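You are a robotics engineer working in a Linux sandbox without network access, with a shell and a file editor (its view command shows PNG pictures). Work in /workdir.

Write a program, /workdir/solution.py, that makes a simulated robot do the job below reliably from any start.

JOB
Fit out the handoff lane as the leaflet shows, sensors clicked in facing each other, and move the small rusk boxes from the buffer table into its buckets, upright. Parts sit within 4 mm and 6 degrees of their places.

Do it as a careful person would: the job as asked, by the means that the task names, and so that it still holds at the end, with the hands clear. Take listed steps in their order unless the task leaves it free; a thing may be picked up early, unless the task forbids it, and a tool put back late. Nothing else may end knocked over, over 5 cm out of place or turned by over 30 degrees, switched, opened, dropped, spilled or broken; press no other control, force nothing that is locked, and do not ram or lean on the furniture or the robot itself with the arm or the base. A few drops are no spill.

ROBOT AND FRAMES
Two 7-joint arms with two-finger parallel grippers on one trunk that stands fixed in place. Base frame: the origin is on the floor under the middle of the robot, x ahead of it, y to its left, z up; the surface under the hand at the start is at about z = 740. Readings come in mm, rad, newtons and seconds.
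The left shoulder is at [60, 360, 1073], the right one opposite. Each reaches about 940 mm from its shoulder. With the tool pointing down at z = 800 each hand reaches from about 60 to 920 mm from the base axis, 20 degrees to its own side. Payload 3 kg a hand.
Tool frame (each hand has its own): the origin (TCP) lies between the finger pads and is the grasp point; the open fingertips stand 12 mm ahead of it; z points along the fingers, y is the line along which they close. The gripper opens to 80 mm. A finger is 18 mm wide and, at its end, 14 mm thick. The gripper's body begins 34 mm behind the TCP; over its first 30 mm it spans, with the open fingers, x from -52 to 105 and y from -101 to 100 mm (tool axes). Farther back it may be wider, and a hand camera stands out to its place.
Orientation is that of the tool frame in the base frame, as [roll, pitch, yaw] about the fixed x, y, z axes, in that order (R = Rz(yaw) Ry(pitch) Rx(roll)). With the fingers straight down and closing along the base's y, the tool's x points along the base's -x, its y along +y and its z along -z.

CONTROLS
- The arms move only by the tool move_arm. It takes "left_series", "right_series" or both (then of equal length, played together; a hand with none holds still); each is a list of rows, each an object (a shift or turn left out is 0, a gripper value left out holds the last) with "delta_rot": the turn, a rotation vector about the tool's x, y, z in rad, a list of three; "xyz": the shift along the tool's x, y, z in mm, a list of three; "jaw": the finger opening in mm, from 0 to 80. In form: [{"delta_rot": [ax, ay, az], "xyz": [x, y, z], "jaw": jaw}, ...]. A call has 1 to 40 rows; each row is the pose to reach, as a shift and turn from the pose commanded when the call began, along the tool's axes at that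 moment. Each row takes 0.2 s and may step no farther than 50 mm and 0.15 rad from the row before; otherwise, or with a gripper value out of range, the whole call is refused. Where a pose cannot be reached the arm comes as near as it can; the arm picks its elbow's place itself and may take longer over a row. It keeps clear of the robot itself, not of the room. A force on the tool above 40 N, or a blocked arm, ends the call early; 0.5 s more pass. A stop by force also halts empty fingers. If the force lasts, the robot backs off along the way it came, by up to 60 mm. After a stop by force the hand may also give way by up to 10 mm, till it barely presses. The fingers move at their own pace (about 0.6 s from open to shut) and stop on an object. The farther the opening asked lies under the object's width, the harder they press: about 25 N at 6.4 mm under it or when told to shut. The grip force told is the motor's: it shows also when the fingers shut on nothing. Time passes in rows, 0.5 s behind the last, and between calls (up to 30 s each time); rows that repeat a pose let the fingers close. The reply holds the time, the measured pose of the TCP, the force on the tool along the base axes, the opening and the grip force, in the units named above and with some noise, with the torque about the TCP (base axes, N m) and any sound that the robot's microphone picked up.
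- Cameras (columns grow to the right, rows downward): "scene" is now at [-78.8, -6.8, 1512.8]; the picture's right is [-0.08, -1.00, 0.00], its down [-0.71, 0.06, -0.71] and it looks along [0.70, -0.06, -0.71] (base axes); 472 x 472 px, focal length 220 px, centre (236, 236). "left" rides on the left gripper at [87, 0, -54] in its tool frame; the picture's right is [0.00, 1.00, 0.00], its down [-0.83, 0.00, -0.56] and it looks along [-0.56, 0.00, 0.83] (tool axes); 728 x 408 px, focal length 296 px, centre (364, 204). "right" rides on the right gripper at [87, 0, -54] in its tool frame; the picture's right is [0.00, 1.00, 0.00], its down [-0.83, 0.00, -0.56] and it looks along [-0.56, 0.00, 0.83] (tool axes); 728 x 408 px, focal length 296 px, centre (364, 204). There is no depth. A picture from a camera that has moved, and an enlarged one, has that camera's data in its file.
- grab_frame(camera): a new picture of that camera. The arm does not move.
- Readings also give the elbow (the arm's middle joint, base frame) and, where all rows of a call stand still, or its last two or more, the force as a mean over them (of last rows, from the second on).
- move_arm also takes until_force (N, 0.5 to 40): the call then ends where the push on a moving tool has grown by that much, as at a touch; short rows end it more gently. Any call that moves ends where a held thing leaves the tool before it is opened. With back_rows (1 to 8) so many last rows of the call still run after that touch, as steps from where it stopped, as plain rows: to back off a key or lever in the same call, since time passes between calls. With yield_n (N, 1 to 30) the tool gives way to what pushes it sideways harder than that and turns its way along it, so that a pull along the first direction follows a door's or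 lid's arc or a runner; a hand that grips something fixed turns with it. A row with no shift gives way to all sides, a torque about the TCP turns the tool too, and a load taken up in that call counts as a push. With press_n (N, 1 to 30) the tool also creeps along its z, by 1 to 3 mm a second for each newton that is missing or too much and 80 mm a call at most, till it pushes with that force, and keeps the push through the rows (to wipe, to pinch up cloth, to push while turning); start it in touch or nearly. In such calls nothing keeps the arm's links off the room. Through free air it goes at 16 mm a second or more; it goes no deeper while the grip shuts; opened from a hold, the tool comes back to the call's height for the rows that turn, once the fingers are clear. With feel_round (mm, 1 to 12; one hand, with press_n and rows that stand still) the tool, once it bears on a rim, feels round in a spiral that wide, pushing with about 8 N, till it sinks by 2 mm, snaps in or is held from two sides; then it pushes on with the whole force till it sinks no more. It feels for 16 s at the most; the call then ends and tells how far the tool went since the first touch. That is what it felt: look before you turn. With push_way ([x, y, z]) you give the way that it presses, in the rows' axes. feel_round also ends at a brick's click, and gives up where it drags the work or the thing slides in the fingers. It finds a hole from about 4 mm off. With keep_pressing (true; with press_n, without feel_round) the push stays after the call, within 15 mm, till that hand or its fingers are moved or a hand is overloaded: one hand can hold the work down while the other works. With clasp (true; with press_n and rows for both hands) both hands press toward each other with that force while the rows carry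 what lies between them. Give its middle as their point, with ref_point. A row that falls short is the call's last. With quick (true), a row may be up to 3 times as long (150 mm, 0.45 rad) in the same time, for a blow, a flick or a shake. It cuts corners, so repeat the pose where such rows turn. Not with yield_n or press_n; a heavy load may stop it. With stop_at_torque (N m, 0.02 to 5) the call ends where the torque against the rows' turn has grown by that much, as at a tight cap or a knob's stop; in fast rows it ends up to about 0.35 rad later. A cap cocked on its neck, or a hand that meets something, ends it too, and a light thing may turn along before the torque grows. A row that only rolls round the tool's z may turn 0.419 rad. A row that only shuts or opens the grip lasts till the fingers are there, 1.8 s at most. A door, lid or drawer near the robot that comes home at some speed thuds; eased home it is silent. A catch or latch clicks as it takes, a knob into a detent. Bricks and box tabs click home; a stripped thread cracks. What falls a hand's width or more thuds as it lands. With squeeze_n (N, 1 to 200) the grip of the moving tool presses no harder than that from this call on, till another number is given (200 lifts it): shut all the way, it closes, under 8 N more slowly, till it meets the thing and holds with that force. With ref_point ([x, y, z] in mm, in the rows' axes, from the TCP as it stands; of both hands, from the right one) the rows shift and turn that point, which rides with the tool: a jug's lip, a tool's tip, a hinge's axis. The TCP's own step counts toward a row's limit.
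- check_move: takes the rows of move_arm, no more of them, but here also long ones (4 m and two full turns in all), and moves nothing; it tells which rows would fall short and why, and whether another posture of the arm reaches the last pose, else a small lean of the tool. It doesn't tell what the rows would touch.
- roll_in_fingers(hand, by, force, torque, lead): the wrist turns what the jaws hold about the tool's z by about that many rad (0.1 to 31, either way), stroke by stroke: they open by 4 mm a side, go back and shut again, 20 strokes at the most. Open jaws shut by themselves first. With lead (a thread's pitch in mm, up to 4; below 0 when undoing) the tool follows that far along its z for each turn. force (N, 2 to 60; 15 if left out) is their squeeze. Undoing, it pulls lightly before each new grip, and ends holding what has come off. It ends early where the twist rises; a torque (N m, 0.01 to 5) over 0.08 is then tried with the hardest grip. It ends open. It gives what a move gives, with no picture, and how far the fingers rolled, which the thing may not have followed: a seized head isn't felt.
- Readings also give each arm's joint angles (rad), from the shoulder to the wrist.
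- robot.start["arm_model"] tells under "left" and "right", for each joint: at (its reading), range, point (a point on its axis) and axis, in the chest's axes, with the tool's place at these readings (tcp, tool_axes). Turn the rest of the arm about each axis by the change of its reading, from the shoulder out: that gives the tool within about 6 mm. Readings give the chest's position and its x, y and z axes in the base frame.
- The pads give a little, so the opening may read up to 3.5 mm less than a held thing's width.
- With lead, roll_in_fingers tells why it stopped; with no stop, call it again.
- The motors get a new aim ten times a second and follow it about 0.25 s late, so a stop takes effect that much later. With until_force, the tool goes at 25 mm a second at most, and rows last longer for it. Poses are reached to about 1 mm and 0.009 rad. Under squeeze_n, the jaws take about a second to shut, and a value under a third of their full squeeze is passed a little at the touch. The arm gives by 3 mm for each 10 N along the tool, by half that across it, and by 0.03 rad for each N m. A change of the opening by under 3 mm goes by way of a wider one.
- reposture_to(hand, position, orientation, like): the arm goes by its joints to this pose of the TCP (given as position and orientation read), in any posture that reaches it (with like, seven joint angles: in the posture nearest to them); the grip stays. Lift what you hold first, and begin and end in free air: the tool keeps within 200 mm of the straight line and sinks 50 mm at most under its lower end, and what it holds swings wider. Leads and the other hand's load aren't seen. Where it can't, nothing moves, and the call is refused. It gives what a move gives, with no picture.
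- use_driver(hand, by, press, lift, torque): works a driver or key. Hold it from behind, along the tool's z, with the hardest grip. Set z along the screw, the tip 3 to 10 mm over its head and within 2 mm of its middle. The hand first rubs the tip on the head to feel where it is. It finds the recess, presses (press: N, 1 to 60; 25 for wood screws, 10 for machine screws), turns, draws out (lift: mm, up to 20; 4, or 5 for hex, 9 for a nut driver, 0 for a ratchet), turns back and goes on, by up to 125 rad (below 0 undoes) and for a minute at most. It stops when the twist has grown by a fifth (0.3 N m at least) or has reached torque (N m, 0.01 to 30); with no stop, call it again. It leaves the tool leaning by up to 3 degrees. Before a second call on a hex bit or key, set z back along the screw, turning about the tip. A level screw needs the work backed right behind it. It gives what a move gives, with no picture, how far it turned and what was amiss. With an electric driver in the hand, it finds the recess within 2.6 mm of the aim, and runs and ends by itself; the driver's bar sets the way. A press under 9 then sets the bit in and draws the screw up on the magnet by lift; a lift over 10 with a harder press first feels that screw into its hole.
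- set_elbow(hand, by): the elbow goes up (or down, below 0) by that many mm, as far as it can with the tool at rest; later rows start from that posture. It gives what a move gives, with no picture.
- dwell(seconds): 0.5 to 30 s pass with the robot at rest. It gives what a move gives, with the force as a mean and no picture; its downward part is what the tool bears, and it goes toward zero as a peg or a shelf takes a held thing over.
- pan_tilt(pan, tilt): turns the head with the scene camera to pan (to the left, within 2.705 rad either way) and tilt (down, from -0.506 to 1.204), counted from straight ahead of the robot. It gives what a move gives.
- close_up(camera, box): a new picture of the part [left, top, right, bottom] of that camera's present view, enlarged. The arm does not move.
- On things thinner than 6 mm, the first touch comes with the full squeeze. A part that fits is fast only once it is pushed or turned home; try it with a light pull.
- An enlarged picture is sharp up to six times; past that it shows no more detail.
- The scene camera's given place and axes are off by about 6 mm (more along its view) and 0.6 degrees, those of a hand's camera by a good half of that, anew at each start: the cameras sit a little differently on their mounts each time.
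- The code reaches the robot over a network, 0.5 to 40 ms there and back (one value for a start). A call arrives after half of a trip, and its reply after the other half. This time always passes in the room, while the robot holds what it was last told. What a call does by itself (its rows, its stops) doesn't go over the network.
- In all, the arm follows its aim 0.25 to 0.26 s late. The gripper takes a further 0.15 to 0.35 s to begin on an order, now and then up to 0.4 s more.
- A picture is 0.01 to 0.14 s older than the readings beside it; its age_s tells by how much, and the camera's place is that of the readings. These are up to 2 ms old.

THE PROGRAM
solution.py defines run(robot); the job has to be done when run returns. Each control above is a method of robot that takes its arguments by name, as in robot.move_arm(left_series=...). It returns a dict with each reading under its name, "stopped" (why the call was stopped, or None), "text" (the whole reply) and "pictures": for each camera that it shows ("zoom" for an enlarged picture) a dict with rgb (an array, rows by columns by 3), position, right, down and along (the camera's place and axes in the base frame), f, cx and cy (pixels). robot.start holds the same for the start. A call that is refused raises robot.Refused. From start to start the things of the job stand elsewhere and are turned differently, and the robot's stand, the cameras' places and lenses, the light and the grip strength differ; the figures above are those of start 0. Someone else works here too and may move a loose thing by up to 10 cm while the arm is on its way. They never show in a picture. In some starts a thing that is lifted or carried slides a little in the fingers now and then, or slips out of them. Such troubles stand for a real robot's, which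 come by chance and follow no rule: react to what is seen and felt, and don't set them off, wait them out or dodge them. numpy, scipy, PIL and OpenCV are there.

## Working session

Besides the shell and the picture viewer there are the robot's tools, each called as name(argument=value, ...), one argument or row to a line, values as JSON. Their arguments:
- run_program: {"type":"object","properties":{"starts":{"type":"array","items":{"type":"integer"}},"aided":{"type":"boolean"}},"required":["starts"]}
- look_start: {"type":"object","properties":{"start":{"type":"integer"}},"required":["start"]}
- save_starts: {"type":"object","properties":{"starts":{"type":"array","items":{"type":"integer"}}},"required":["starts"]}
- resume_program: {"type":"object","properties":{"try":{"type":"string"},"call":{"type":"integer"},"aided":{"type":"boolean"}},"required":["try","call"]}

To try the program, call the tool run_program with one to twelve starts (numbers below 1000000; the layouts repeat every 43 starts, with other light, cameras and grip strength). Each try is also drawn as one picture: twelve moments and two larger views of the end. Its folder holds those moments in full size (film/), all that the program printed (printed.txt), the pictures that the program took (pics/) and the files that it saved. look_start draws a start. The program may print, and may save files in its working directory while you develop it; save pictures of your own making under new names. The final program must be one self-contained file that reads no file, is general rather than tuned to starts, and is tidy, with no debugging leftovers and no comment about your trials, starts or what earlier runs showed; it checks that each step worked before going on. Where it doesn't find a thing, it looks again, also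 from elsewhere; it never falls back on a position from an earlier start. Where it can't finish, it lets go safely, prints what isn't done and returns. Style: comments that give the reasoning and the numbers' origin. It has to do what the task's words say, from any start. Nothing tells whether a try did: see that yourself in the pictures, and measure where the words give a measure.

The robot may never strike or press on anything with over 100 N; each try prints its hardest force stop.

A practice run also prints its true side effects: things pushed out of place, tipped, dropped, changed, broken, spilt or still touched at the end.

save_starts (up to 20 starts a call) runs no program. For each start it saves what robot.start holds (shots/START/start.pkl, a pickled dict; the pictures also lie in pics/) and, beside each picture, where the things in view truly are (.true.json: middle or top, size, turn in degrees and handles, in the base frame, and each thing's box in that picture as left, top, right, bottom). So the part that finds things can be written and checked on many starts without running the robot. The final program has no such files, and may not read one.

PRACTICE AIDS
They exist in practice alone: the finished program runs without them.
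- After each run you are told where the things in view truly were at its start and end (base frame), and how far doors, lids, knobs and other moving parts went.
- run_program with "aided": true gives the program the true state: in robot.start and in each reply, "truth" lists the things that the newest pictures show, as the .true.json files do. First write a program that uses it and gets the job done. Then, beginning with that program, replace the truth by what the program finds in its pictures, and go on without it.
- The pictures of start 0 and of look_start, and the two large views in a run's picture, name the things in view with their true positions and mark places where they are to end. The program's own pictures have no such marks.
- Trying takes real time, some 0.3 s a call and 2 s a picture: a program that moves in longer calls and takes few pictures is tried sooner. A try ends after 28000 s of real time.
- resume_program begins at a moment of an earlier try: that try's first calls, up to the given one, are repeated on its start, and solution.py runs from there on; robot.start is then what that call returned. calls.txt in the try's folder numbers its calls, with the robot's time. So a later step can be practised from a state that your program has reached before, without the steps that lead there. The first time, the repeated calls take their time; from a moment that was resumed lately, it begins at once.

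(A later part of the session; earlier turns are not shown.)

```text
    print(_n(), '?? search', round(x), round(y), [p.kind.name for p in lost]); _search(cell, x, y, twist); _R.snap(cell)
                                                                               ~~~~~~~^^^^^^^^^^^^^^^^^^^
  File "solution.py", line 1303, in search_round
    found = list(pick_out())
  File "solution.py", line 1297, in pick_out
    guesses = tumbled(kind, views, strange_edges(views, cell.known()), cell.known())
                                   ~~~~~~~~~~~~~^^^^^^^^^^^^^^^^^^^^^
  File "solution.py", line 563, in strange_edges
    support = np.mean([view.edginess(points, unit(along)[:, None]) for view in views], axis=(0, 2))
                       ~~~~~~~~~~~~~^^^^^^^^^^^^^^^^^^^^^^^^^^^^^^
  File "solution.py", line 474, in edginess
    field = sample(self.layers["edges"], pixels)
  File "solution.py", line 488, in sample
    return cv2.remap(layer, pixels.astype(np.float32), None, how, borderMode=cv2.BORDER_REPLICATE)
           ~~~~~~~~~^^^^^^^^^^^^^^^^^^^^^^^^^^^^^^^^^^^^^^^^^^^^^^^^^^^^^^^^^^^^^^^^^^^^^^^^^^^^^^
cv2.error: OpenCV(4.12.0) /io/opencv/modules/imgproc/src/imgwarp.cpp:1713: error: (-215:Assertion failed) dst.cols < SHRT_MAX && dst.rows < SHRT_MAX && src.cols < SHRT_MAX && src.rows < SHRT_MAX in function 'remap'

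cpu 70 wall 498

start 5: the program ran to its end; ended at 165 s after 91 calls; force stops 0; side effects: none; picture: runs/017_start5/film.png
truly, at the start (base frame, mm): lane bucket middle [477.0, -235.0, 756.0], turned 26.0 degrees; lane bucket middle [664.0, -223.0, 756.0], turned -106.0 degrees; lane bucket middle [765.0, -229.0, 756.0], turned -92.0 degrees; lane bucket middle [871.0, -209.0, 756.0], turned -100.0 degrees; guide rail middle [596.0, -98.0, 750.0], turned -89.0 degrees; guide rail middle [706.0, -339.0, 750.0], turned 86.0 degrees; small rusk box middle [821.0, 347.0, 817.0], turned -168.0 degrees; small rusk box middle [613.0, 450.0, 817.0], turned -91.0 degrees; small rusk box middle [684.0, 430.0, 817.0], turned -42.0 degrees; small rusk box middle [686.0, 270.0, 817.0], turned -95.0 degrees; small rusk box middle [848.0, 454.0, 817.0], turned 26.0 degrees; small rusk box middle [753.0, 305.0, 817.0], turned -89.0 degrees; small rusk box middle [674.0, 356.0, 817.0], turned 75.0 degrees; small rusk box middle [758.0, 361.0, 817.0], turned -90.0 degrees; small rusk box middle [592.0, 361.0, 817.0], turned -121.0 degrees; small rusk box middle [759.0, 420.0, 817.0], turned -83.0 degrees
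truly, at the end (base frame, mm): lane bucket middle [477.0, -235.0, 756.0], turned 26.0 degrees; lane bucket middle [693.0, -152.0, 766.0], turned -153.0 degrees; lane bucket middle [765.0, -230.0, 756.0], turned -92.0 degrees; lane bucket middle [871.0, -209.0, 756.0], turned -100.0 degrees; guide rail middle [595.0, -98.0, 750.0], turned -89.0 degrees; guide rail middle [706.0, -339.0, 750.0], turned 86.0 degrees; small rusk box middle [821.0, 347.0, 817.0], turned -168.0 degrees; small rusk box middle [613.0, 450.0, 817.0], turned -91.0 degrees; small rusk box middle [684.0, 430.0, 817.0], turned -42.0 degrees; small rusk box middle [686.0, 270.0, 817.0], turned -95.0 degrees; small rusk box middle [848.0, 454.0, 817.0], turned 26.0 degrees; small rusk box middle [753.0, 305.0, 817.0], turned -89.0 degrees; small rusk box middle [674.0, 356.0, 817.0], turned 75.0 degrees; small rusk box middle [758.0, 361.0, 817.0], turned -90.0 degrees; small rusk box middle [592.0, 361.0, 817.0], turned -121.0 degrees; small rusk box middle [759.0, 420.0, 817.0], turned -83.0 degrees
repared; lane [ 715.04   50.23] lost []
[70] == bucket 1 left bucket from [ -52.00 -273.00  740.00] to [ 117.00    0.00  780.00] cost 4.5 w 4 lean 15 [  0.00 -63.00  30.00]
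     [72] fit      bucket ev 0.84 [ 0.88 -0.80 -0.24] [ 0.91 -0.41  1.57]
     [72] fit      bucket ev 0.83 [ 1.31 -0.82 -0.43] [ 0.34 -1.02 -3.34]
     [74] {'until_force': 5.0} err [-0.67 -0.82  0.94] F [ 0.40 -0.20 -0.50] jaw 27.9  
     [75] {} err [ 0.00  0.10  0.10] F [ 0.70 -0.00  0.00] jaw 3.4  
     [76] {'until_force': 15.0} err [ 0.00  0.00  0.30] F [ 0.20  0.40 -0.90] jaw 3.4  z 759.9
[77] CHAOS drop bucket [ -12.00 -175.00  893.00]
Setback: the bucket has slipped out
[80] ?? search 47 -119 ['bucket']
Traceback (most recent call last):
  File "solution.py", line 1846, in run
    _run(robot)
    ~~~~^^^^^^^
  File "solution.py", line 1735, in run
    work(cell, places)
    ~~~~^^^^^^^^^^^^^^
  File "solution.py", line 1714, in work
    recover(cell)
    ~~~~~~~^^^^^^
  File "solution.py", line 1684, in recover
    search(cell)
    ~~~~~~^^^^^^
  File "solution.py", line 1324, in search
    search_round(cell, *spots[0], twist)
    ~~~~~~~~~~~~^^^^^^^^^^^^^^^^^^^^^^^^
  File "solution.py", line 1837, in search_round
    print(_n(), '?? search', round(x), round(y), [p.kind.name for p in lost]); _search(cell, x, y, twist); _R.snap(cell)
                                                                               ~~~~~~~^^^^^^^^^^^^^^^^^^^
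  File "solution.py", line 1303, in search_round
    found = list(pick_out())
  File "solution.py", line 1297, in pick_out
    guesses = tumbled(kind, views, strange_edges(views, cell.known()), cell.known())
                                   ~~~~~~~~~~~~~^^^^^^^^^^^^^^^^^^^^^
  File "solution.py", line 563, in strange_edges
    support = np.mean([view.edginess(points, unit(along)[:, None]) for view in views], axis=(0, 2))
                       ~~~~~~~~~~~~~^^^^^^^^^^^^^^^^^^^^^^^^^^^^^^
  File "solution.py", line 474, in edginess
    field = sample(self.layers["edges"], pixels)
  File "solution.py", line 488, in sample
    return cv2.remap(layer, pixels.astype(np.float32), None, how, borderMode=cv2.BORDER_REPLICATE)
           ~~~~~~~~~^^^^^^^^^^^^^^^^^^^^^^^^^^^^^^^^^^^^^^^^^^^^^^^^^^^^^^^^^^^^^^^^^^^^^^^^^^^^^^
cv2.error: OpenCV(4.12.0) /io/opencv/modules/imgproc/src/imgwarp.cpp:1713: error: (-215:Assertion failed) dst.cols < SHRT_MAX && dst.rows < SHRT_MAX && src.cols < SHRT_MAX && src.rows < SHRT_MAX in function 'remap'

cpu 52 wall 430

start 6: the program ran to its end; ended at 665 s after 350 calls; force stops 0; side effects: none; picture: runs/017_start6/film.png
truly, at the start (base frame, mm): lane bucket middle [400.0, -240.0, 756.0], turned -156.0 degrees; lane bucket middle [613.0, -279.0, 756.0], turned -95.0 degrees; lane bucket middle [667.0, -151.0, 756.0], turned 11.0 degrees; lane bucket middle [744.0, -256.0, 756.0], turned -165.0 degrees; guide rail middle [627.0, -382.0, 750.0], turned -87.0 degrees; guide rail middle [639.0, -464.0, 750.0], turned -89.0 degrees; small rusk box middle [776.0, 329.0, 817.0], turned -78.0 degrees; small rusk box middle [542.0, 380.0, 817.0], turned -70.0 degrees; small rusk box middle [627.0, 375.0, 817.0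], turned -79.0 degrees; small rusk box middle [627.0, 216.0, 817.0], turned -169.0 degrees; small rusk box middle [786.0, 393.0, 817.0], turned -85.0 degrees; small rusk box middle [699.0, 221.0, 817.0], turned -88.0 degrees; small rusk box middle [617.0, 300.0, 817.0], turned 87.0 degrees; small rusk box middle [694.0, 296.0, 817.0], turned -93.0 degrees; small rusk box middle [534.0, 290.0, 817.0], turned -88.0 degrees; small rusk box middle [705.0, 395.0, 817.0], turned -88.0 degrees
truly, at the end (base frame, mm): lane bucket middle [704.0, 0.0, 796.0], turned 90.0 degrees; lane bucket middle [548.0, 0.0, 796.0], turned -90.0 degrees; lane bucket middle [626.0, 0.0, 796.0], turned -90.0 degrees; lane bucket middle [782.0, 0.0, 796.0], turned 90.0 degrees; guide rail middle [665.0, 87.0, 824.0], turned -90.0 degrees; guide rail middle [665.0, -87.0, 824.0], turned -90.0 degrees; small rusk box middle [542.0, 380.0, 817.0], turned -70.0 degrees; small rusk box middle [783.0, 42.0, 828.0], turned 90.0 degrees; small rusk box middle [627.0, 216.0, 817.0], turned -169.0 degrees; small rusk box middle [699.0, 221.0, 817.0], turned -88.0 degrees; small rusk box middle [617.0, 300.0, 817.0], turned 87.0 degrees; small rusk box middle [694.0, 296.0, 817.0], turned -93.0 degrees; small rusk box middle [713.0, -14.0, 835.0], turned 91.0 degrees; small rusk box middle [782.0, -41.0, 828.0], turned 90.0 degrees; small rusk box middle [783.0, 0.0, 828.0], turned -90.0 degrees; small rusk box middle [777.0, 255.0, 817.0], turned -84.0 degrees
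]
     [332] fit      red box ev 0.85 [-0.65  0.13 -0.08] [-0.07 -0.32 11.35]
     [332] fit      yellow box ev 0.90 [-0.03  0.37 -0.12] [-0.55 -0.06  3.78]
     [332] fit      blue box ev 0.94 [-0.50  0.18 -0.02] [-0.47 -0.47 -7.18]
     [332] fit      red box ev 0.92 [-0.35 -0.15 -0.27] [-0.20 -0.32 -5.28]
     [334] {'until_force': 5.0} err [ 0.82  0.19  2.02] F [ 0.70 -0.10  0.10] jaw 55.8  
     [335] {} err [ 0.00  0.00 -0.10] F [-0.70  0.10  0.30] jaw 38.9  
     [336] {'until_force': 15.0} err [-0.40 -0.20 -0.80] F [ 0.20 -0.20 -0.40] jaw 38.9  z 799.2
[337] CHAOS drop blue box [ 24.00 -12.00 936.00]
Setback: the blue box has slipped out
[340] ?? search 37 -39 ['blue box']
Traceback (most recent call last):
  File "solution.py", line 1846, in run
    _run(robot)
    ~~~~^^^^^^^
  File "solution.py", line 1735, in run
    work(cell, places)
    ~~~~^^^^^^^^^^^^^^
  File "solution.py", line 1714, in work
    recover(cell)
    ~~~~~~~^^^^^^
  File "solution.py", line 1684, in recover
    search(cell)
    ~~~~~~^^^^^^
  File "solution.py", line 1324, in search
    search_round(cell, *spots[0], twist)
    ~~~~~~~~~~~~^^^^^^^^^^^^^^^^^^^^^^^^
  File "solution.py", line 1837, in search_round
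    print(_n(), '?? search', round(x), round(y), [p.kind.name for p in lost]); _search(cell, x, y, twist); _R.snap(cell)
                                                                               ~~~~~~~^^^^^^^^^^^^^^^^^^^
  File "solution.py", line 1303, in search_round
    found = list(pick_out())
  File "solution.py", line 1297, in pick_out
    guesses = tumbled(kind, views, strange_edges(views, cell.known()), cell.known())
                                   ~~~~~~~~~~~~~^^^^^^^^^^^^^^^^^^^^^
  File "solution.py", line 563, in strange_edges
    support = np.mean([view.edginess(points, unit(along)[:, None]) for view in views], axis=(0, 2))
                       ~~~~~~~~~~~~~^^^^^^^^^^^^^^^^^^^^^^^^^^^^^^
  File "solution.py", line 474, in edginess
    field = sample(self.layers["edges"], pixels)
  File "solution.py", line 488, in sample
    return cv2.remap(layer, pixels.astype(np.float32), None, how, borderMode=cv2.BORDER_REPLICATE)
           ~~~~~~~~~^^^^^^^^^^^^^^^^^^^^^^^^^^^^^^^^^^^^^^^^^^^^^^^^^^^^^^^^^^^^^^^^^^^^^^^^^^^^^^
cv2.error: OpenCV(4.12.0) /io/opencv/modules/imgproc/src/imgwarp.cpp:1713: error: (-215:Assertion failed) dst.cols < SHRT_MAX && dst.rows < SHRT_MAX && src.cols < SHRT_MAX && src.rows < SHRT_MAX in function 'remap'

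cpu 107 wall 1097

start 7: the program ran to its end; ended at 270 s after 128 calls; force stops 0; side effects: none; picture: runs/017_start7/film.png
truly, at the start (base frame, mm): lane bucket middle [549.0, -82.0, 756.0], turned 159.0 degrees; lane bucket middle [716.0, -134.0, 756.0], turned -112.0 degrees; lane bucket middle [822.0, -112.0, 756.0], turned 97.0 degrees; lane bucket middle [910.0, -137.0, 756.0], turned -92.0 degrees; guide rail middle [666.0, -276.0, 750.0], turned -98.0 degrees; guide rail middle [734.0, -337.0, 750.0], turned -90.0 degrees; small rusk box middle [866.0, 399.0, 817.0], turned -2.0 degrees; small rusk box middle [658.0, 482.0, 817.0], turned -20.0 degrees; small rusk box middle [724.0, 494.0, 817.0], turned -89.0 degrees; small rusk box middle [730.0, 342.0, 817.0], turned 42.0 degrees; small rusk box middle [890.0, 488.0, 817.0], turned -93.0 degrees; small rusk box middle [824.0, 330.0, 817.0], turned -93.0 degrees; small rusk box middle [725.0, 411.0, 817.0], turned -90.0 degrees; small rusk box middle [801.0, 445.0, 817.0], turned -82.0 degrees; small rusk box middle [646.0, 410.0, 817.0], turned -112.0 degrees; small rusk box middle [799.0, 522.0, 817.0], turned -29.0 degrees
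truly, at the end (base frame, mm): lane bucket middle [882.0, 101.0, 796.0], turned 90.0 degrees; lane bucket middle [642.0, -145.0, 756.0], turned -112.0 degrees; lane bucket middle [822.0, -112.0, 756.0], turned 97.0 degrees; lane bucket middle [910.0, -137.0, 756.0], turned -92.0 degrees; guide rail middle [666.0, -276.0, 750.0], turned -98.0 degrees; guide rail middle [734.0, -337.0, 750.0], turned -90.0 degrees; small rusk box middle [866.0, 399.0, 817.0], turned -2.0 degrees; small rusk box middle [658.0, 482.0, 817.0], turned -20.0 degrees; small rusk box middle [724.0, 494.0, 817.0], turned -89.0 degrees; small rusk box middle [730.0, 342.0, 817.0], turned 42.0 degrees; small rusk box middle [890.0, 488.0, 817.0], turned -93.0 degrees; small rusk box middle [824.0, 330.0, 817.0], turned -93.0 degrees; small rusk box middle [725.0, 411.0, 817.0], turned -90.0 degrees; small rusk box middle [801.0, 445.0, 817.0], turned -82.0 degrees; small rusk box middle [646.0, 410.0, 817.0], turned -112.0 degrees; small rusk box middle [799.0, 522.0, 817.0], turned -29.0 degrees
.19 -0.09  0.02] [-7.94 15.19  6.93]
     [108] trim 0 [-0.15 -0.24  0.13] [-1.38  0.42  1.93]
     [109] {'until_force': 10.0} err [ 1.00 -0.10  2.23] F [-3.10 -0.10  2.80] jaw 3.1  z 781.2
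     [111] {'until_force': 15.0} err [-0.10 -0.30 -1.80] F [ 0.50 -0.00 -0.10] jaw 13.3  
     [114] fit      bucket ev 0.88 [ 0.59  0.13  0.07] [-1.01 -4.42 -1.03]
[114] == bucket 2 left bucket from [ -50.00 -235.00  740.00] to [  39.00    0.00  780.00] cost 2.3 w 4 lean 7 [27.00 -5.00 27.00]
     [116] fit      bucket ev 0.19 [-7.32  1.85  0.11] [ -0.25   0.01 -51.17]
     [116] review lost bucket [ -50.00 -235.00  757.00]
Setback: a part is not where it was
[116] ?? search -50 -235 ['bucket']
Traceback (most recent call last):
  File "solution.py", line 1846, in run
    _run(robot)
    ~~~~^^^^^^^
  File "solution.py", line 1735, in run
    work(cell, places)
    ~~~~^^^^^^^^^^^^^^
  File "solution.py", line 1714, in work
    recover(cell)
    ~~~~~~~^^^^^^
  File "solution.py", line 1684, in recover
    search(cell)
    ~~~~~~^^^^^^
  File "solution.py", line 1324, in search
    search_round(cell, *spots[0], twist)
    ~~~~~~~~~~~~^^^^^^^^^^^^^^^^^^^^^^^^
  File "solution.py", line 1837, in search_round
    print(_n(), '?? search', round(x), round(y), [p.kind.name for p in lost]); _search(cell, x, y, twist); _R.snap(cell)
                                                                               ~~~~~~~^^^^^^^^^^^^^^^^^^^
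  File "solution.py", line 1303, in search_round
    found = list(pick_out())
  File "solution.py", line 1297, in pick_out
    guesses = tumbled(kind, views, strange_edges(views, cell.known()), cell.known())
                                   ~~~~~~~~~~~~~^^^^^^^^^^^^^^^^^^^^^
  File "solution.py", line 563, in strange_edges
    support = np.mean([view.edginess(points, unit(along)[:, None]) for view in views], axis=(0, 2))
                       ~~~~~~~~~~~~~^^^^^^^^^^^^^^^^^^^^^^^^^^^^^^
  File "solution.py", line 474, in edginess
    field = sample(self.layers["edges"], pixels)
  File "solution.py", line 488, in sample
    return cv2.remap(layer, pixels.astype(np.float32), None, how, borderMode=cv2.BORDER_REPLICATE)
           ~~~~~~~~~^^^^^^^^^^^^^^^^^^^^^^^^^^^^^^^^^^^^^^^^^^^^^^^^^^^^^^^^^^^^^^^^^^^^^^^^^^^^^^
cv2.error: OpenCV(4.12.0) /io/opencv/modules/imgproc/src/imgwarp.cpp:1713: error: (-215:Assertion failed) dst.cols < SHRT_MAX && dst.rows < SHRT_MAX && src.cols < SHRT_MAX && src.rows < SHRT_MAX in function 'remap'

cpu 72 wall 596

start 8: the program ran to its end; ended at 143 s after 77 calls; force stops 0; side effects: none; picture: runs/017_start8/film.png
truly, at the start (base frame, mm): lane bucket middle [446.0, -212.0, 756.0], turned -42.0 degrees; lane bucket middle [608.0, -210.0, 756.0], turned 100.0 degrees; lane bucket middle [715.0, -168.0, 756.0], turned -82.0 degrees; lane bucket middle [823.0, -234.0, 756.0], turned -66.0 degrees; guide rail middle [462.0, -375.0, 750.0], turned 94.0 degrees; guide rail middle [731.0, -391.0, 750.0], turned -175.0 degrees; small rusk box middle [771.0, 295.0, 817.0], turned 10.0 degrees; small rusk box middle [550.0, 382.0, 817.0], turned -13.0 degrees; small rusk box middle [617.0, 400.0, 817.0],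 turned -95.0 degrees; small rusk box middle [620.0, 222.0, 817.0], turned -84.0 degrees; small rusk box middle [785.0, 363.0, 817.0], turned -88.0 degrees; small rusk box middle [722.0, 221.0, 817.0], turned -93.0 degrees; small rusk box middle [620.0, 340.0, 817.0], turned -93.0 degrees; small rusk box middle [695.0, 293.0, 817.0], turned -18.0 degrees; small rusk box middle [554.0, 302.0, 817.0], turned -90.0 degrees; small rusk box middle [701.0, 363.0, 817.0], turned 91.0 degrees
truly, at the end (base frame, mm): lane bucket middle [446.0, -212.0, 756.0], turned -42.0 degrees; lane bucket middle [608.0, -210.0, 756.0], turned 100.0 degrees; lane bucket middle [715.0, -168.0, 756.0], turned -82.0 degrees; lane bucket middle [823.0, -234.0, 756.0], turned -66.0 degrees; guide rail middle [462.0, -375.0, 750.0], turned 94.0 degrees; guide rail middle [731.0, -391.0, 750.0], turned -175.0 degrees; small rusk box middle [771.0, 295.0, 817.0], turned 10.0 degrees; small rusk box middle [550.0, 382.0, 817.0], turned -13.0 degrees; small rusk box middle [617.0, 400.0, 817.0], turned -95.0 degrees; small rusk box middle [620.0, 222.0, 817.0], turned -84.0 degrees; small rusk box middle [785.0, 363.0, 817.0], turned -88.0 degrees; small rusk box middle [722.0, 221.0, 817.0], turned -93.0 degrees; small rusk box middle [620.0, 340.0, 817.0], turned -93.0 degrees; small rusk box middle [695.0, 293.0, 817.0], turned -18.0 degrees; small rusk box middle [554.0, 302.0, 817.0], turned -90.0 degrees; small rusk box middle [701.0, 363.0, 817.0], turned 91.0 degrees
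     [59] examined eye  [ -15.00 -368.00  776.00] [ 0.00 -0.00  1.00]
[66] prepared; lane [ 665.07    0.02] lost ['reflector']
[66] ?? search 0 -320 ['reflector']
Traceback (most recent call last):
  File "solution.py", line 1846, in run
    _run(robot)
    ~~~~^^^^^^^
  File "solution.py", line 1735, in run
    work(cell, places)
    ~~~~^^^^^^^^^^^^^^
  File "solution.py", line 1714, in work
    recover(cell)
    ~~~~~~~^^^^^^
  File "solution.py", line 1684, in recover
    search(cell)
    ~~~~~~^^^^^^
  File "solution.py", line 1324, in search
    search_round(cell, *spots[0], twist)
    ~~~~~~~~~~~~^^^^^^^^^^^^^^^^^^^^^^^^
  File "solution.py", line 1837, in search_round
    print(_n(), '?? search', round(x), round(y), [p.kind.name for p in lost]); _search(cell, x, y, twist); _R.snap(cell)
                                                                               ~~~~~~~^^^^^^^^^^^^^^^^^^^
  File "solution.py", line 1303, in search_round
    found = list(pick_out())
  File "solution.py", line 1297, in pick_out
    guesses = tumbled(kind, views, strange_edges(views, cell.known()), cell.known())
                                   ~~~~~~~~~~~~~^^^^^^^^^^^^^^^^^^^^^
  File "solution.py", line 563, in strange_edges
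    support = np.mean([view.edginess(points, unit(along)[:, None]) for view in views], axis=(0, 2))
                       ~~~~~~~~~~~~~^^^^^^^^^^^^^^^^^^^^^^^^^^^^^^
  File "solution.py", line 474, in edginess
    field = sample(self.layers["edges"], pixels)
  File "solution.py", line 488, in sample
    return cv2.remap(layer, pixels.astype(np.float32), None, how, borderMode=cv2.BORDER_REPLICATE)
           ~~~~~~~~~^^^^^^^^^^^^^^^^^^^^^^^^^^^^^^^^^^^^^^^^^^^^^^^^^^^^^^^^^^^^^^^^^^^^^^^^^^^^^^
cv2.error: OpenCV(4.12.0) /io/opencv/modules/imgproc/src/imgwarp.cpp:1713: error: (-215:Assertion failed) dst.cols < SHRT_MAX && dst.rows < SHRT_MAX && src.cols < SHRT_MAX && src.rows < SHRT_MAX in function 'remap'

cpu 45 wall 357

start 9: the program ran to its end; ended at 303 s after 171 calls; force stops 0; side effects: none; picture: runs/017_start9/film.png
truly, at the start (base frame, mm): lane bucket middle [489.0, -281.0, 756.0], turned 127.0 degrees; lane bucket middle [637.0, -224.0, 756.0], turned -93.0 degrees; lane bucket middle [725.0, -254.0, 756.0], turned -90.0 degrees; lane bucket middle [814.0, -235.0, 756.0], turned -104.0 degrees; guide rail middle [527.0, -511.0, 750.0], turned 82.0 degrees; guide rail middle [568.0, -448.0, 750.0], turned -92.0 degrees; small rusk box middle [776.0, 321.0, 817.0], turned -96.0 degrees; small rusk box middle [557.0, 414.0, 817.0], turned 3.0 degrees; small rusk box middle [637.0, 378.0, 817.0], turned -93.0 degrees; small rusk box middle [637.0, 243.0, 817.0], turned -86.0 degrees; small rusk box middle [802.0, 401.0, 817.0], turned -94.0 degrees; small rusk box middle [713.0, 221.0, 817.0], turned -136.0 degrees; small rusk box middle [633.0, 307.0, 817.0], turned -87.0 degrees; small rusk box middle [698.0, 322.0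, 817.0], turned -90.0 degrees; small rusk box middle [538.0, 314.0, 817.0], turned -79.0 degrees; small rusk box middle [721.0, 386.0, 817.0], turned -100.0 degrees
truly, at the end (base frame, mm): lane bucket middle [704.0, 1.0, 796.0], turned 90.0 degrees; lane bucket middle [782.0, 0.0, 796.0], turned 90.0 degrees; lane bucket middle [626.0, 0.0, 796.0], turned -90.0 degrees; lane bucket middle [548.0, 0.0, 796.0], turned -90.0 degrees; guide rail middle [600.0, -199.0, 750.0], turned 86.0 degrees; guide rail middle [568.0, -448.0, 750.0], turned -92.0 degrees; small rusk box middle [776.0, 321.0, 817.0], turned -96.0 degrees; small rusk box middle [557.0, 414.0, 817.0], turned 3.0 degrees; small rusk box middle [637.0, 378.0, 817.0], turned -93.0 degrees; small rusk box middle [637.0, 243.0, 817.0], turned -86.0 degrees; small rusk box middle [802.0, 401.0, 817.0], turned -94.0 degrees; small rusk box middle [713.0, 221.0, 817.0], turned -136.0 degrees; small rusk box middle [633.0, 307.0, 817.0], turned -87.0 degrees; small rusk box middle [698.0, 322.0, 817.0], turned -90.0 degrees; small rusk box middle [538.0, 314.0, 817.0], turned -79.0 degrees; small rusk box middle [721.0, 386.0, 817.0], turned -100.0 degrees
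00 -511.00  740.00] to [   0.00   87.00  814.00] cost 4.1 w 16 lean 8 [ 20.00   0.00  20.00]
     [152] fit      rail ev 0.83 [ 0.15  0.22 -0.16] [ 0.42  0.26  0.84]
     [152] fit      rail ev 0.81 [-1.15  0.31  0.24] [-0.13 -1.18  1.32]
     [152] fit      reflector ev 0.76 [ 0.47 -0.32  0.12] [  0.40   0.07  18.62]
     [154] {'until_force': 5.0} err [-0.56  0.39  0.17] F [ 0.50 -0.10 -0.20] jaw 32.1  
     [155] {} err [ 0.00  0.00 -0.10] F [-1.20  0.60 -0.20] jaw 15.7  
     [156] {'until_force': 15.0} err [-0.10 -0.20 -0.30] F [-0.10  0.10 -1.70] jaw 15.7  z 760.1
[157] CHAOS drop rail [ -91.00 -211.00  868.00]
Setback: the rail has slipped out
[160] ?? search -38 -82 ['rail']
Traceback (most recent call last):
  File "solution.py", line 1846, in run
    _run(robot)
    ~~~~^^^^^^^
  File "solution.py", line 1735, in run
    work(cell, places)
    ~~~~^^^^^^^^^^^^^^
  File "solution.py", line 1714, in work
    recover(cell)
    ~~~~~~~^^^^^^
  File "solution.py", line 1684, in recover
    search(cell)
    ~~~~~~^^^^^^
  File "solution.py", line 1324, in search
    search_round(cell, *spots[0], twist)
    ~~~~~~~~~~~~^^^^^^^^^^^^^^^^^^^^^^^^
  File "solution.py", line 1837, in search_round
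    print(_n(), '?? search', round(x), round(y), [p.kind.name for p in lost]); _search(cell, x, y, twist); _R.snap(cell)
                                                                               ~~~~~~~^^^^^^^^^^^^^^^^^^^
  File "solution.py", line 1303, in search_round
    found = list(pick_out())
  File "solution.py", line 1297, in pick_out
    guesses = tumbled(kind, views, strange_edges(views, cell.known()), cell.known())
                                   ~~~~~~~~~~~~~^^^^^^^^^^^^^^^^^^^^^
  File "solution.py", line 563, in strange_edges
    support = np.mean([view.edginess(points, unit(along)[:, None]) for view in views], axis=(0, 2))
                       ~~~~~~~~~~~~~^^^^^^^^^^^^^^^^^^^^^^^^^^^^^^
  File "solution.py", line 474, in edginess
    field = sample(self.layers["edges"], pixels)
  File "solution.py", line 488, in sample
    return cv2.remap(layer, pixels.astype(np.float32), None, how, borderMode=cv2.BORDER_REPLICATE)
           ~~~~~~~~~^^^^^^^^^^^^^^^^^^^^^^^^^^^^^^^^^^^^^^^^^^^^^^^^^^^^^^^^^^^^^^^^^^^^^^^^^^^^^^
cv2.error: OpenCV(4.12.0) /io/opencv/modules/imgproc/src/imgwarp.cpp:1713: error: (-215:Assertion failed) dst.cols < SHRT_MAX && dst.rows < SHRT_MAX && src.cols < SHRT_MAX && src.rows < SHRT_MAX in function 'remap'

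cpu 62 wall 573

start 10: the program ran to its end; ended at 147 s after 80 calls; force stops 0; side effects: none; picture: runs/017_start10/film.png
truly, at the start (base frame, mm): lane bucket middle [548.0, -309.0, 756.0], turned -161.0 degrees; lane bucket middle [689.0, -322.0, 756.0], turned 96.0 degrees; lane bucket middle [786.0, -296.0, 756.0], turned -87.0 degrees; lane bucket middle [874.0, -309.0, 756.0], turned -94.0 degrees; guide rail middle [639.0, -429.0, 750.0], turned -87.0 degrees; guide rail middle [712.0, -496.0, 750.0], turned -91.0 degrees; small rusk box middle [848.0, 237.0, 817.0], turned -96.0 degrees; small rusk box middle [600.0, 339.0, 817.0], turned -45.0 degrees; small rusk box middle [679.0, 351.0, 817.0], turned 122.0 degrees; small rusk box middle [664.0, 198.0, 817.0], turned -132.0 degrees; small rusk box middle [844.0, 312.0, 817.0], turned -94.0 degrees; small rusk box middle [754.0, 180.0, 817.0], turned -69.0 degrees; small rusk box middle [673.0, 274.0, 817.0], turned -93.0 degrees; small rusk box middle [770.0, 276.0, 817.0], turned -95.0 degrees; small rusk box middle [578.0, 253.0, 817.0], turned 18.0 degrees; small rusk box middle [760.0, 337.0, 817.0], turned -91.0 degrees
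truly, at the end (base frame, mm): lane bucket middle [548.0, -309.0, 756.0], turned -161.0 degrees; lane bucket middle [689.0, -322.0, 756.0], turned 96.0 degrees; lane bucket middle [786.0, -296.0, 756.0], turned -87.0 degrees; lane bucket middle [874.0, -309.0, 756.0], turned -94.0 degrees; guide rail middle [639.0, -429.0, 750.0], turned -87.0 degrees; guide rail middle [712.0, -496.0, 750.0], turned -91.0 degrees; small rusk box middle [848.0, 237.0, 817.0], turned -96.0 degrees; small rusk box middle [600.0, 339.0, 817.0], turned -45.0 degrees; small rusk box middle [679.0, 351.0, 817.0], turned 122.0 degrees; small rusk box middle [664.0, 198.0, 817.0], turned -132.0 degrees; small rusk box middle [844.0, 312.0, 817.0], turned -94.0 degrees; small rusk box middle [754.0, 180.0, 817.0], turned -69.0 degrees; small rusk box middle [673.0, 274.0, 817.0], turned -93.0 degrees; small rusk box middle [770.0, 276.0, 817.0], turned -95.0 degrees; small rusk box middle [578.0, 253.0, 817.0], turned 18.0 degrees; small rusk box middle [760.0, 337.0, 817.0], turned -91.0 degrees
     [59] examined eye  [  -4.00 -558.00  776.00] [-0.00 -0.00  1.00]
     [63] examined reflector  [ 106.00 -535.00  778.00] [ 0.00 -0.00  1.00]
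[70] prepared; lane [715.04 -49.64] lost ['yellow box']
[70] ?? search 0 320 ['yellow box']
Traceback (most recent call last):
  File "solution.py", line 1846, in run
    _run(robot)
    ~~~~^^^^^^^
  File "solution.py", line 1735, in run
    work(cell, places)
    ~~~~^^^^^^^^^^^^^^
  File "solution.py", line 1714, in work
    recover(cell)
    ~~~~~~~^^^^^^
  File "solution.py", line 1684, in recover
    search(cell)
    ~~~~~~^^^^^^
  File "solution.py", line 1324, in search
    search_round(cell, *spots[0], twist)
    ~~~~~~~~~~~~^^^^^^^^^^^^^^^^^^^^^^^^
  File "solution.py", line 1837, in search_round
    print(_n(), '?? search', round(x), round(y), [p.kind.name for p in lost]); _search(cell, x, y, twist); _R.snap(cell)
                                                                               ~~~~~~~^^^^^^^^^^^^^^^^^^^
  File "solution.py", line 1303, in search_round
    found = list(pick_out())
  File "solution.py", line 1297, in pick_out
    guesses = tumbled(kind, views, strange_edges(views, cell.known()), cell.known())
                                   ~~~~~~~~~~~~~^^^^^^^^^^^^^^^^^^^^^
  File "solution.py", line 563, in strange_edges
    support = np.mean([view.edginess(points, unit(along)[:, None]) for view in views], axis=(0, 2))
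                       ~~~~~~~~~~~~~^^^^^^^^^^^^^^^^^^^^^^^^^^^^^^
  File "solution.py", line 474, in edginess
    field = sample(self.layers["edges"], pixels)
  File "solution.py", line 488, in sample
    return cv2.remap(layer, pixels.astype(np.float32), None, how, borderMode=cv2.BORDER_REPLICATE)
           ~~~~~~~~~^^^^^^^^^^^^^^^^^^^^^^^^^^^^^^^^^^^^^^^^^^^^^^^^^^^^^^^^^^^^^^^^^^^^^^^^^^^^^^
cv2.error: OpenCV(4.12.0) /io/opencv/modules/imgproc/src/imgwarp.cpp:1713: error: (-215:Assertion failed) dst.cols < SHRT_MAX && dst.rows < SHRT_MAX && src.cols < SHRT_MAX && src.rows < SHRT_MAX in function 'remap'

cpu 51 wall 401

start 11: the program ran to its end; ended at 319 s after 173 calls; force stops 0; side effects: none; picture: runs/017_start11/film.png
truly, at the start (base frame, mm): lane bucket middle [438.0, -259.0, 756.0], turned -97.0 degrees; lane bucket middle [597.0, -357.0, 756.0], turned 52.0 degrees; lane bucket middle [706.0, -425.0, 756.0], turned 90.0 degrees; lane bucket middle [805.0, -363.0, 756.0], turned -83.0 degrees; guide rail middle [433.0, -480.0, 750.0], turned -96.0 degrees; guide rail middle [616.0, -625.0, 750.0], turned -124.0 degrees; small rusk box middle [798.0, 207.0, 817.0], turned -81.0 degrees; small rusk box middle [555.0, 289.0, 817.0], turned -98.0 degrees; small rusk box middle [627.0, 278.0, 817.0], turned -87.0 degrees; small rusk box middle [622.0, 120.0, 817.0], turned -95.0 degrees; small rusk box middle [785.0, 283.0, 817.0], turned -94.0 degrees; small rusk box middle [691.0, 145.0, 817.0], turned -98.0 degrees; small rusk box middle [616.0, 202.0, 817.0], turned -164.0 degrees; small rusk box middle [726.0, 204.0, 817.0], turned -88.0 degrees; small rusk box middle [535.0, 206.0, 817.0], turned -85.0 degrees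; small rusk box middle [698.0, 309.0, 817.0], turned 12.0 degrees
truly, at the end (base frame, mm): lane bucket middle [704.0, -99.0, 796.0], turned -90.0 degrees; lane bucket middle [782.0, -99.0, 796.0], turned -90.0 degrees; lane bucket middle [626.0, -100.0, 796.0], turned -90.0 degrees; lane bucket middle [548.0, -99.0, 796.0], turned -90.0 degrees; guide rail middle [433.0, -480.0, 750.0], turned -96.0 degrees; guide rail middle [637.0, -377.0, 750.0], turned -109.0 degrees; small rusk box middle [798.0, 207.0, 817.0], turned -81.0 degrees; small rusk box middle [555.0, 289.0, 817.0], turned -98.0 degrees; small rusk box middle [627.0, 278.0, 817.0], turned -87.0 degrees; small rusk box middle [622.0, 120.0, 817.0], turned -95.0 degrees; small rusk box middle [785.0, 283.0, 817.0], turned -94.0 degrees; small rusk box middle [691.0, 145.0, 817.0], turned -98.0 degrees; small rusk box middle [616.0, 202.0, 817.0], turned -164.0 degrees; small rusk box middle [726.0, 204.0, 817.0], turned -88.0 degrees; small rusk box middle [535.0, 206.0, 817.0], turned -85.0 degrees; small rusk box middle [698.0, 309.0, 817.0], turned 12.0 degrees
40] F [ 0.90 -0.80 -0.10] jaw 27.1  
     [151] fit      bucket ev 0.82 [-0.13  0.93  0.15] [-6.73  5.22  0.83]
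[151] == left rail right rail from [ -49.00 -525.00  739.00] to [   0.00   87.00  814.00] cost 3.3 w 16 lean 0 [-20.00   0.00  20.00]
     [154] fit      rail ev 0.90 [ 0.41 -0.99  0.13] [-0.04 -0.12  2.38]
     [156] {'until_force': 5.0} err [-0.62 -0.46 -0.24] F [ 0.10 -0.80  0.30] jaw 31.6  
     [157] {} err [ 0.10 -0.00 -0.10] F [ 0.50 -0.40 -0.40] jaw 15.6  
     [158] {'until_force': 15.0} err [ 0.10  0.80  0.10] F [-0.50  0.00  0.50] jaw 15.5  z 759.5
[159] CHAOS drop rail [ -14.00 -314.00  867.00]
Setback: the rail has slipped out
[162] ?? search -21 -177 ['rail']
Traceback (most recent call last):
  File "solution.py", line 1846, in run
    _run(robot)
    ~~~~^^^^^^^
  File "solution.py", line 1735, in run
    work(cell, places)
    ~~~~^^^^^^^^^^^^^^
  File "solution.py", line 1714, in work
    recover(cell)
    ~~~~~~~^^^^^^
  File "solution.py", line 1684, in recover
    search(cell)
    ~~~~~~^^^^^^
  File "solution.py", line 1324, in search
    search_round(cell, *spots[0], twist)
    ~~~~~~~~~~~~^^^^^^^^^^^^^^^^^^^^^^^^
  File "solution.py", line 1837, in search_round
    print(_n(), '?? search', round(x), round(y), [p.kind.name for p in lost]); _search(cell, x, y, twist); _R.snap(cell)
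                                                                               ~~~~~~~^^^^^^^^^^^^^^^^^^^
  File "solution.py", line 1303, in search_round
    found = list(pick_out())
  File "solution.py", line 1297, in pick_out
    guesses = tumbled(kind, views, strange_edges(views, cell.known()), cell.known())
                                   ~~~~~~~~~~~~~^^^^^^^^^^^^^^^^^^^^^
  File "solution.py", line 563, in strange_edges
    support = np.mean([view.edginess(points, unit(along)[:, None]) for view in views], axis=(0, 2))
                       ~~~~~~~~~~~~~^^^^^^^^^^^^^^^^^^^^^^^^^^^^^^
  File "solution.py", line 474, in edginess
    field = sample(self.layers["edges"], pixels)
  File "solution.py", line 488, in sample
    return cv2.remap(layer, pixels.astype(np.float32), None, how, borderMode=cv2.BORDER_REPLICATE)
           ~~~~~~~~~^^^^^^^^^^^^^^^^^^^^^^^^^^^^^^^^^^^^^^^^^^^^^^^^^^^^^^^^^^^^^^^^^^^^^^^^^^^^^^
cv2.error: OpenCV(4.12.0) /io/opencv/modules/imgproc/src/imgwarp.cpp:1713: error: (-215:Assertion failed) dst.cols < SHRT_MAX && dst.rows < SHRT_MAX && src.cols < SHRT_MAX && src.rows < SHRT_MAX in function 'remap'

cpu 64 wall 640
```

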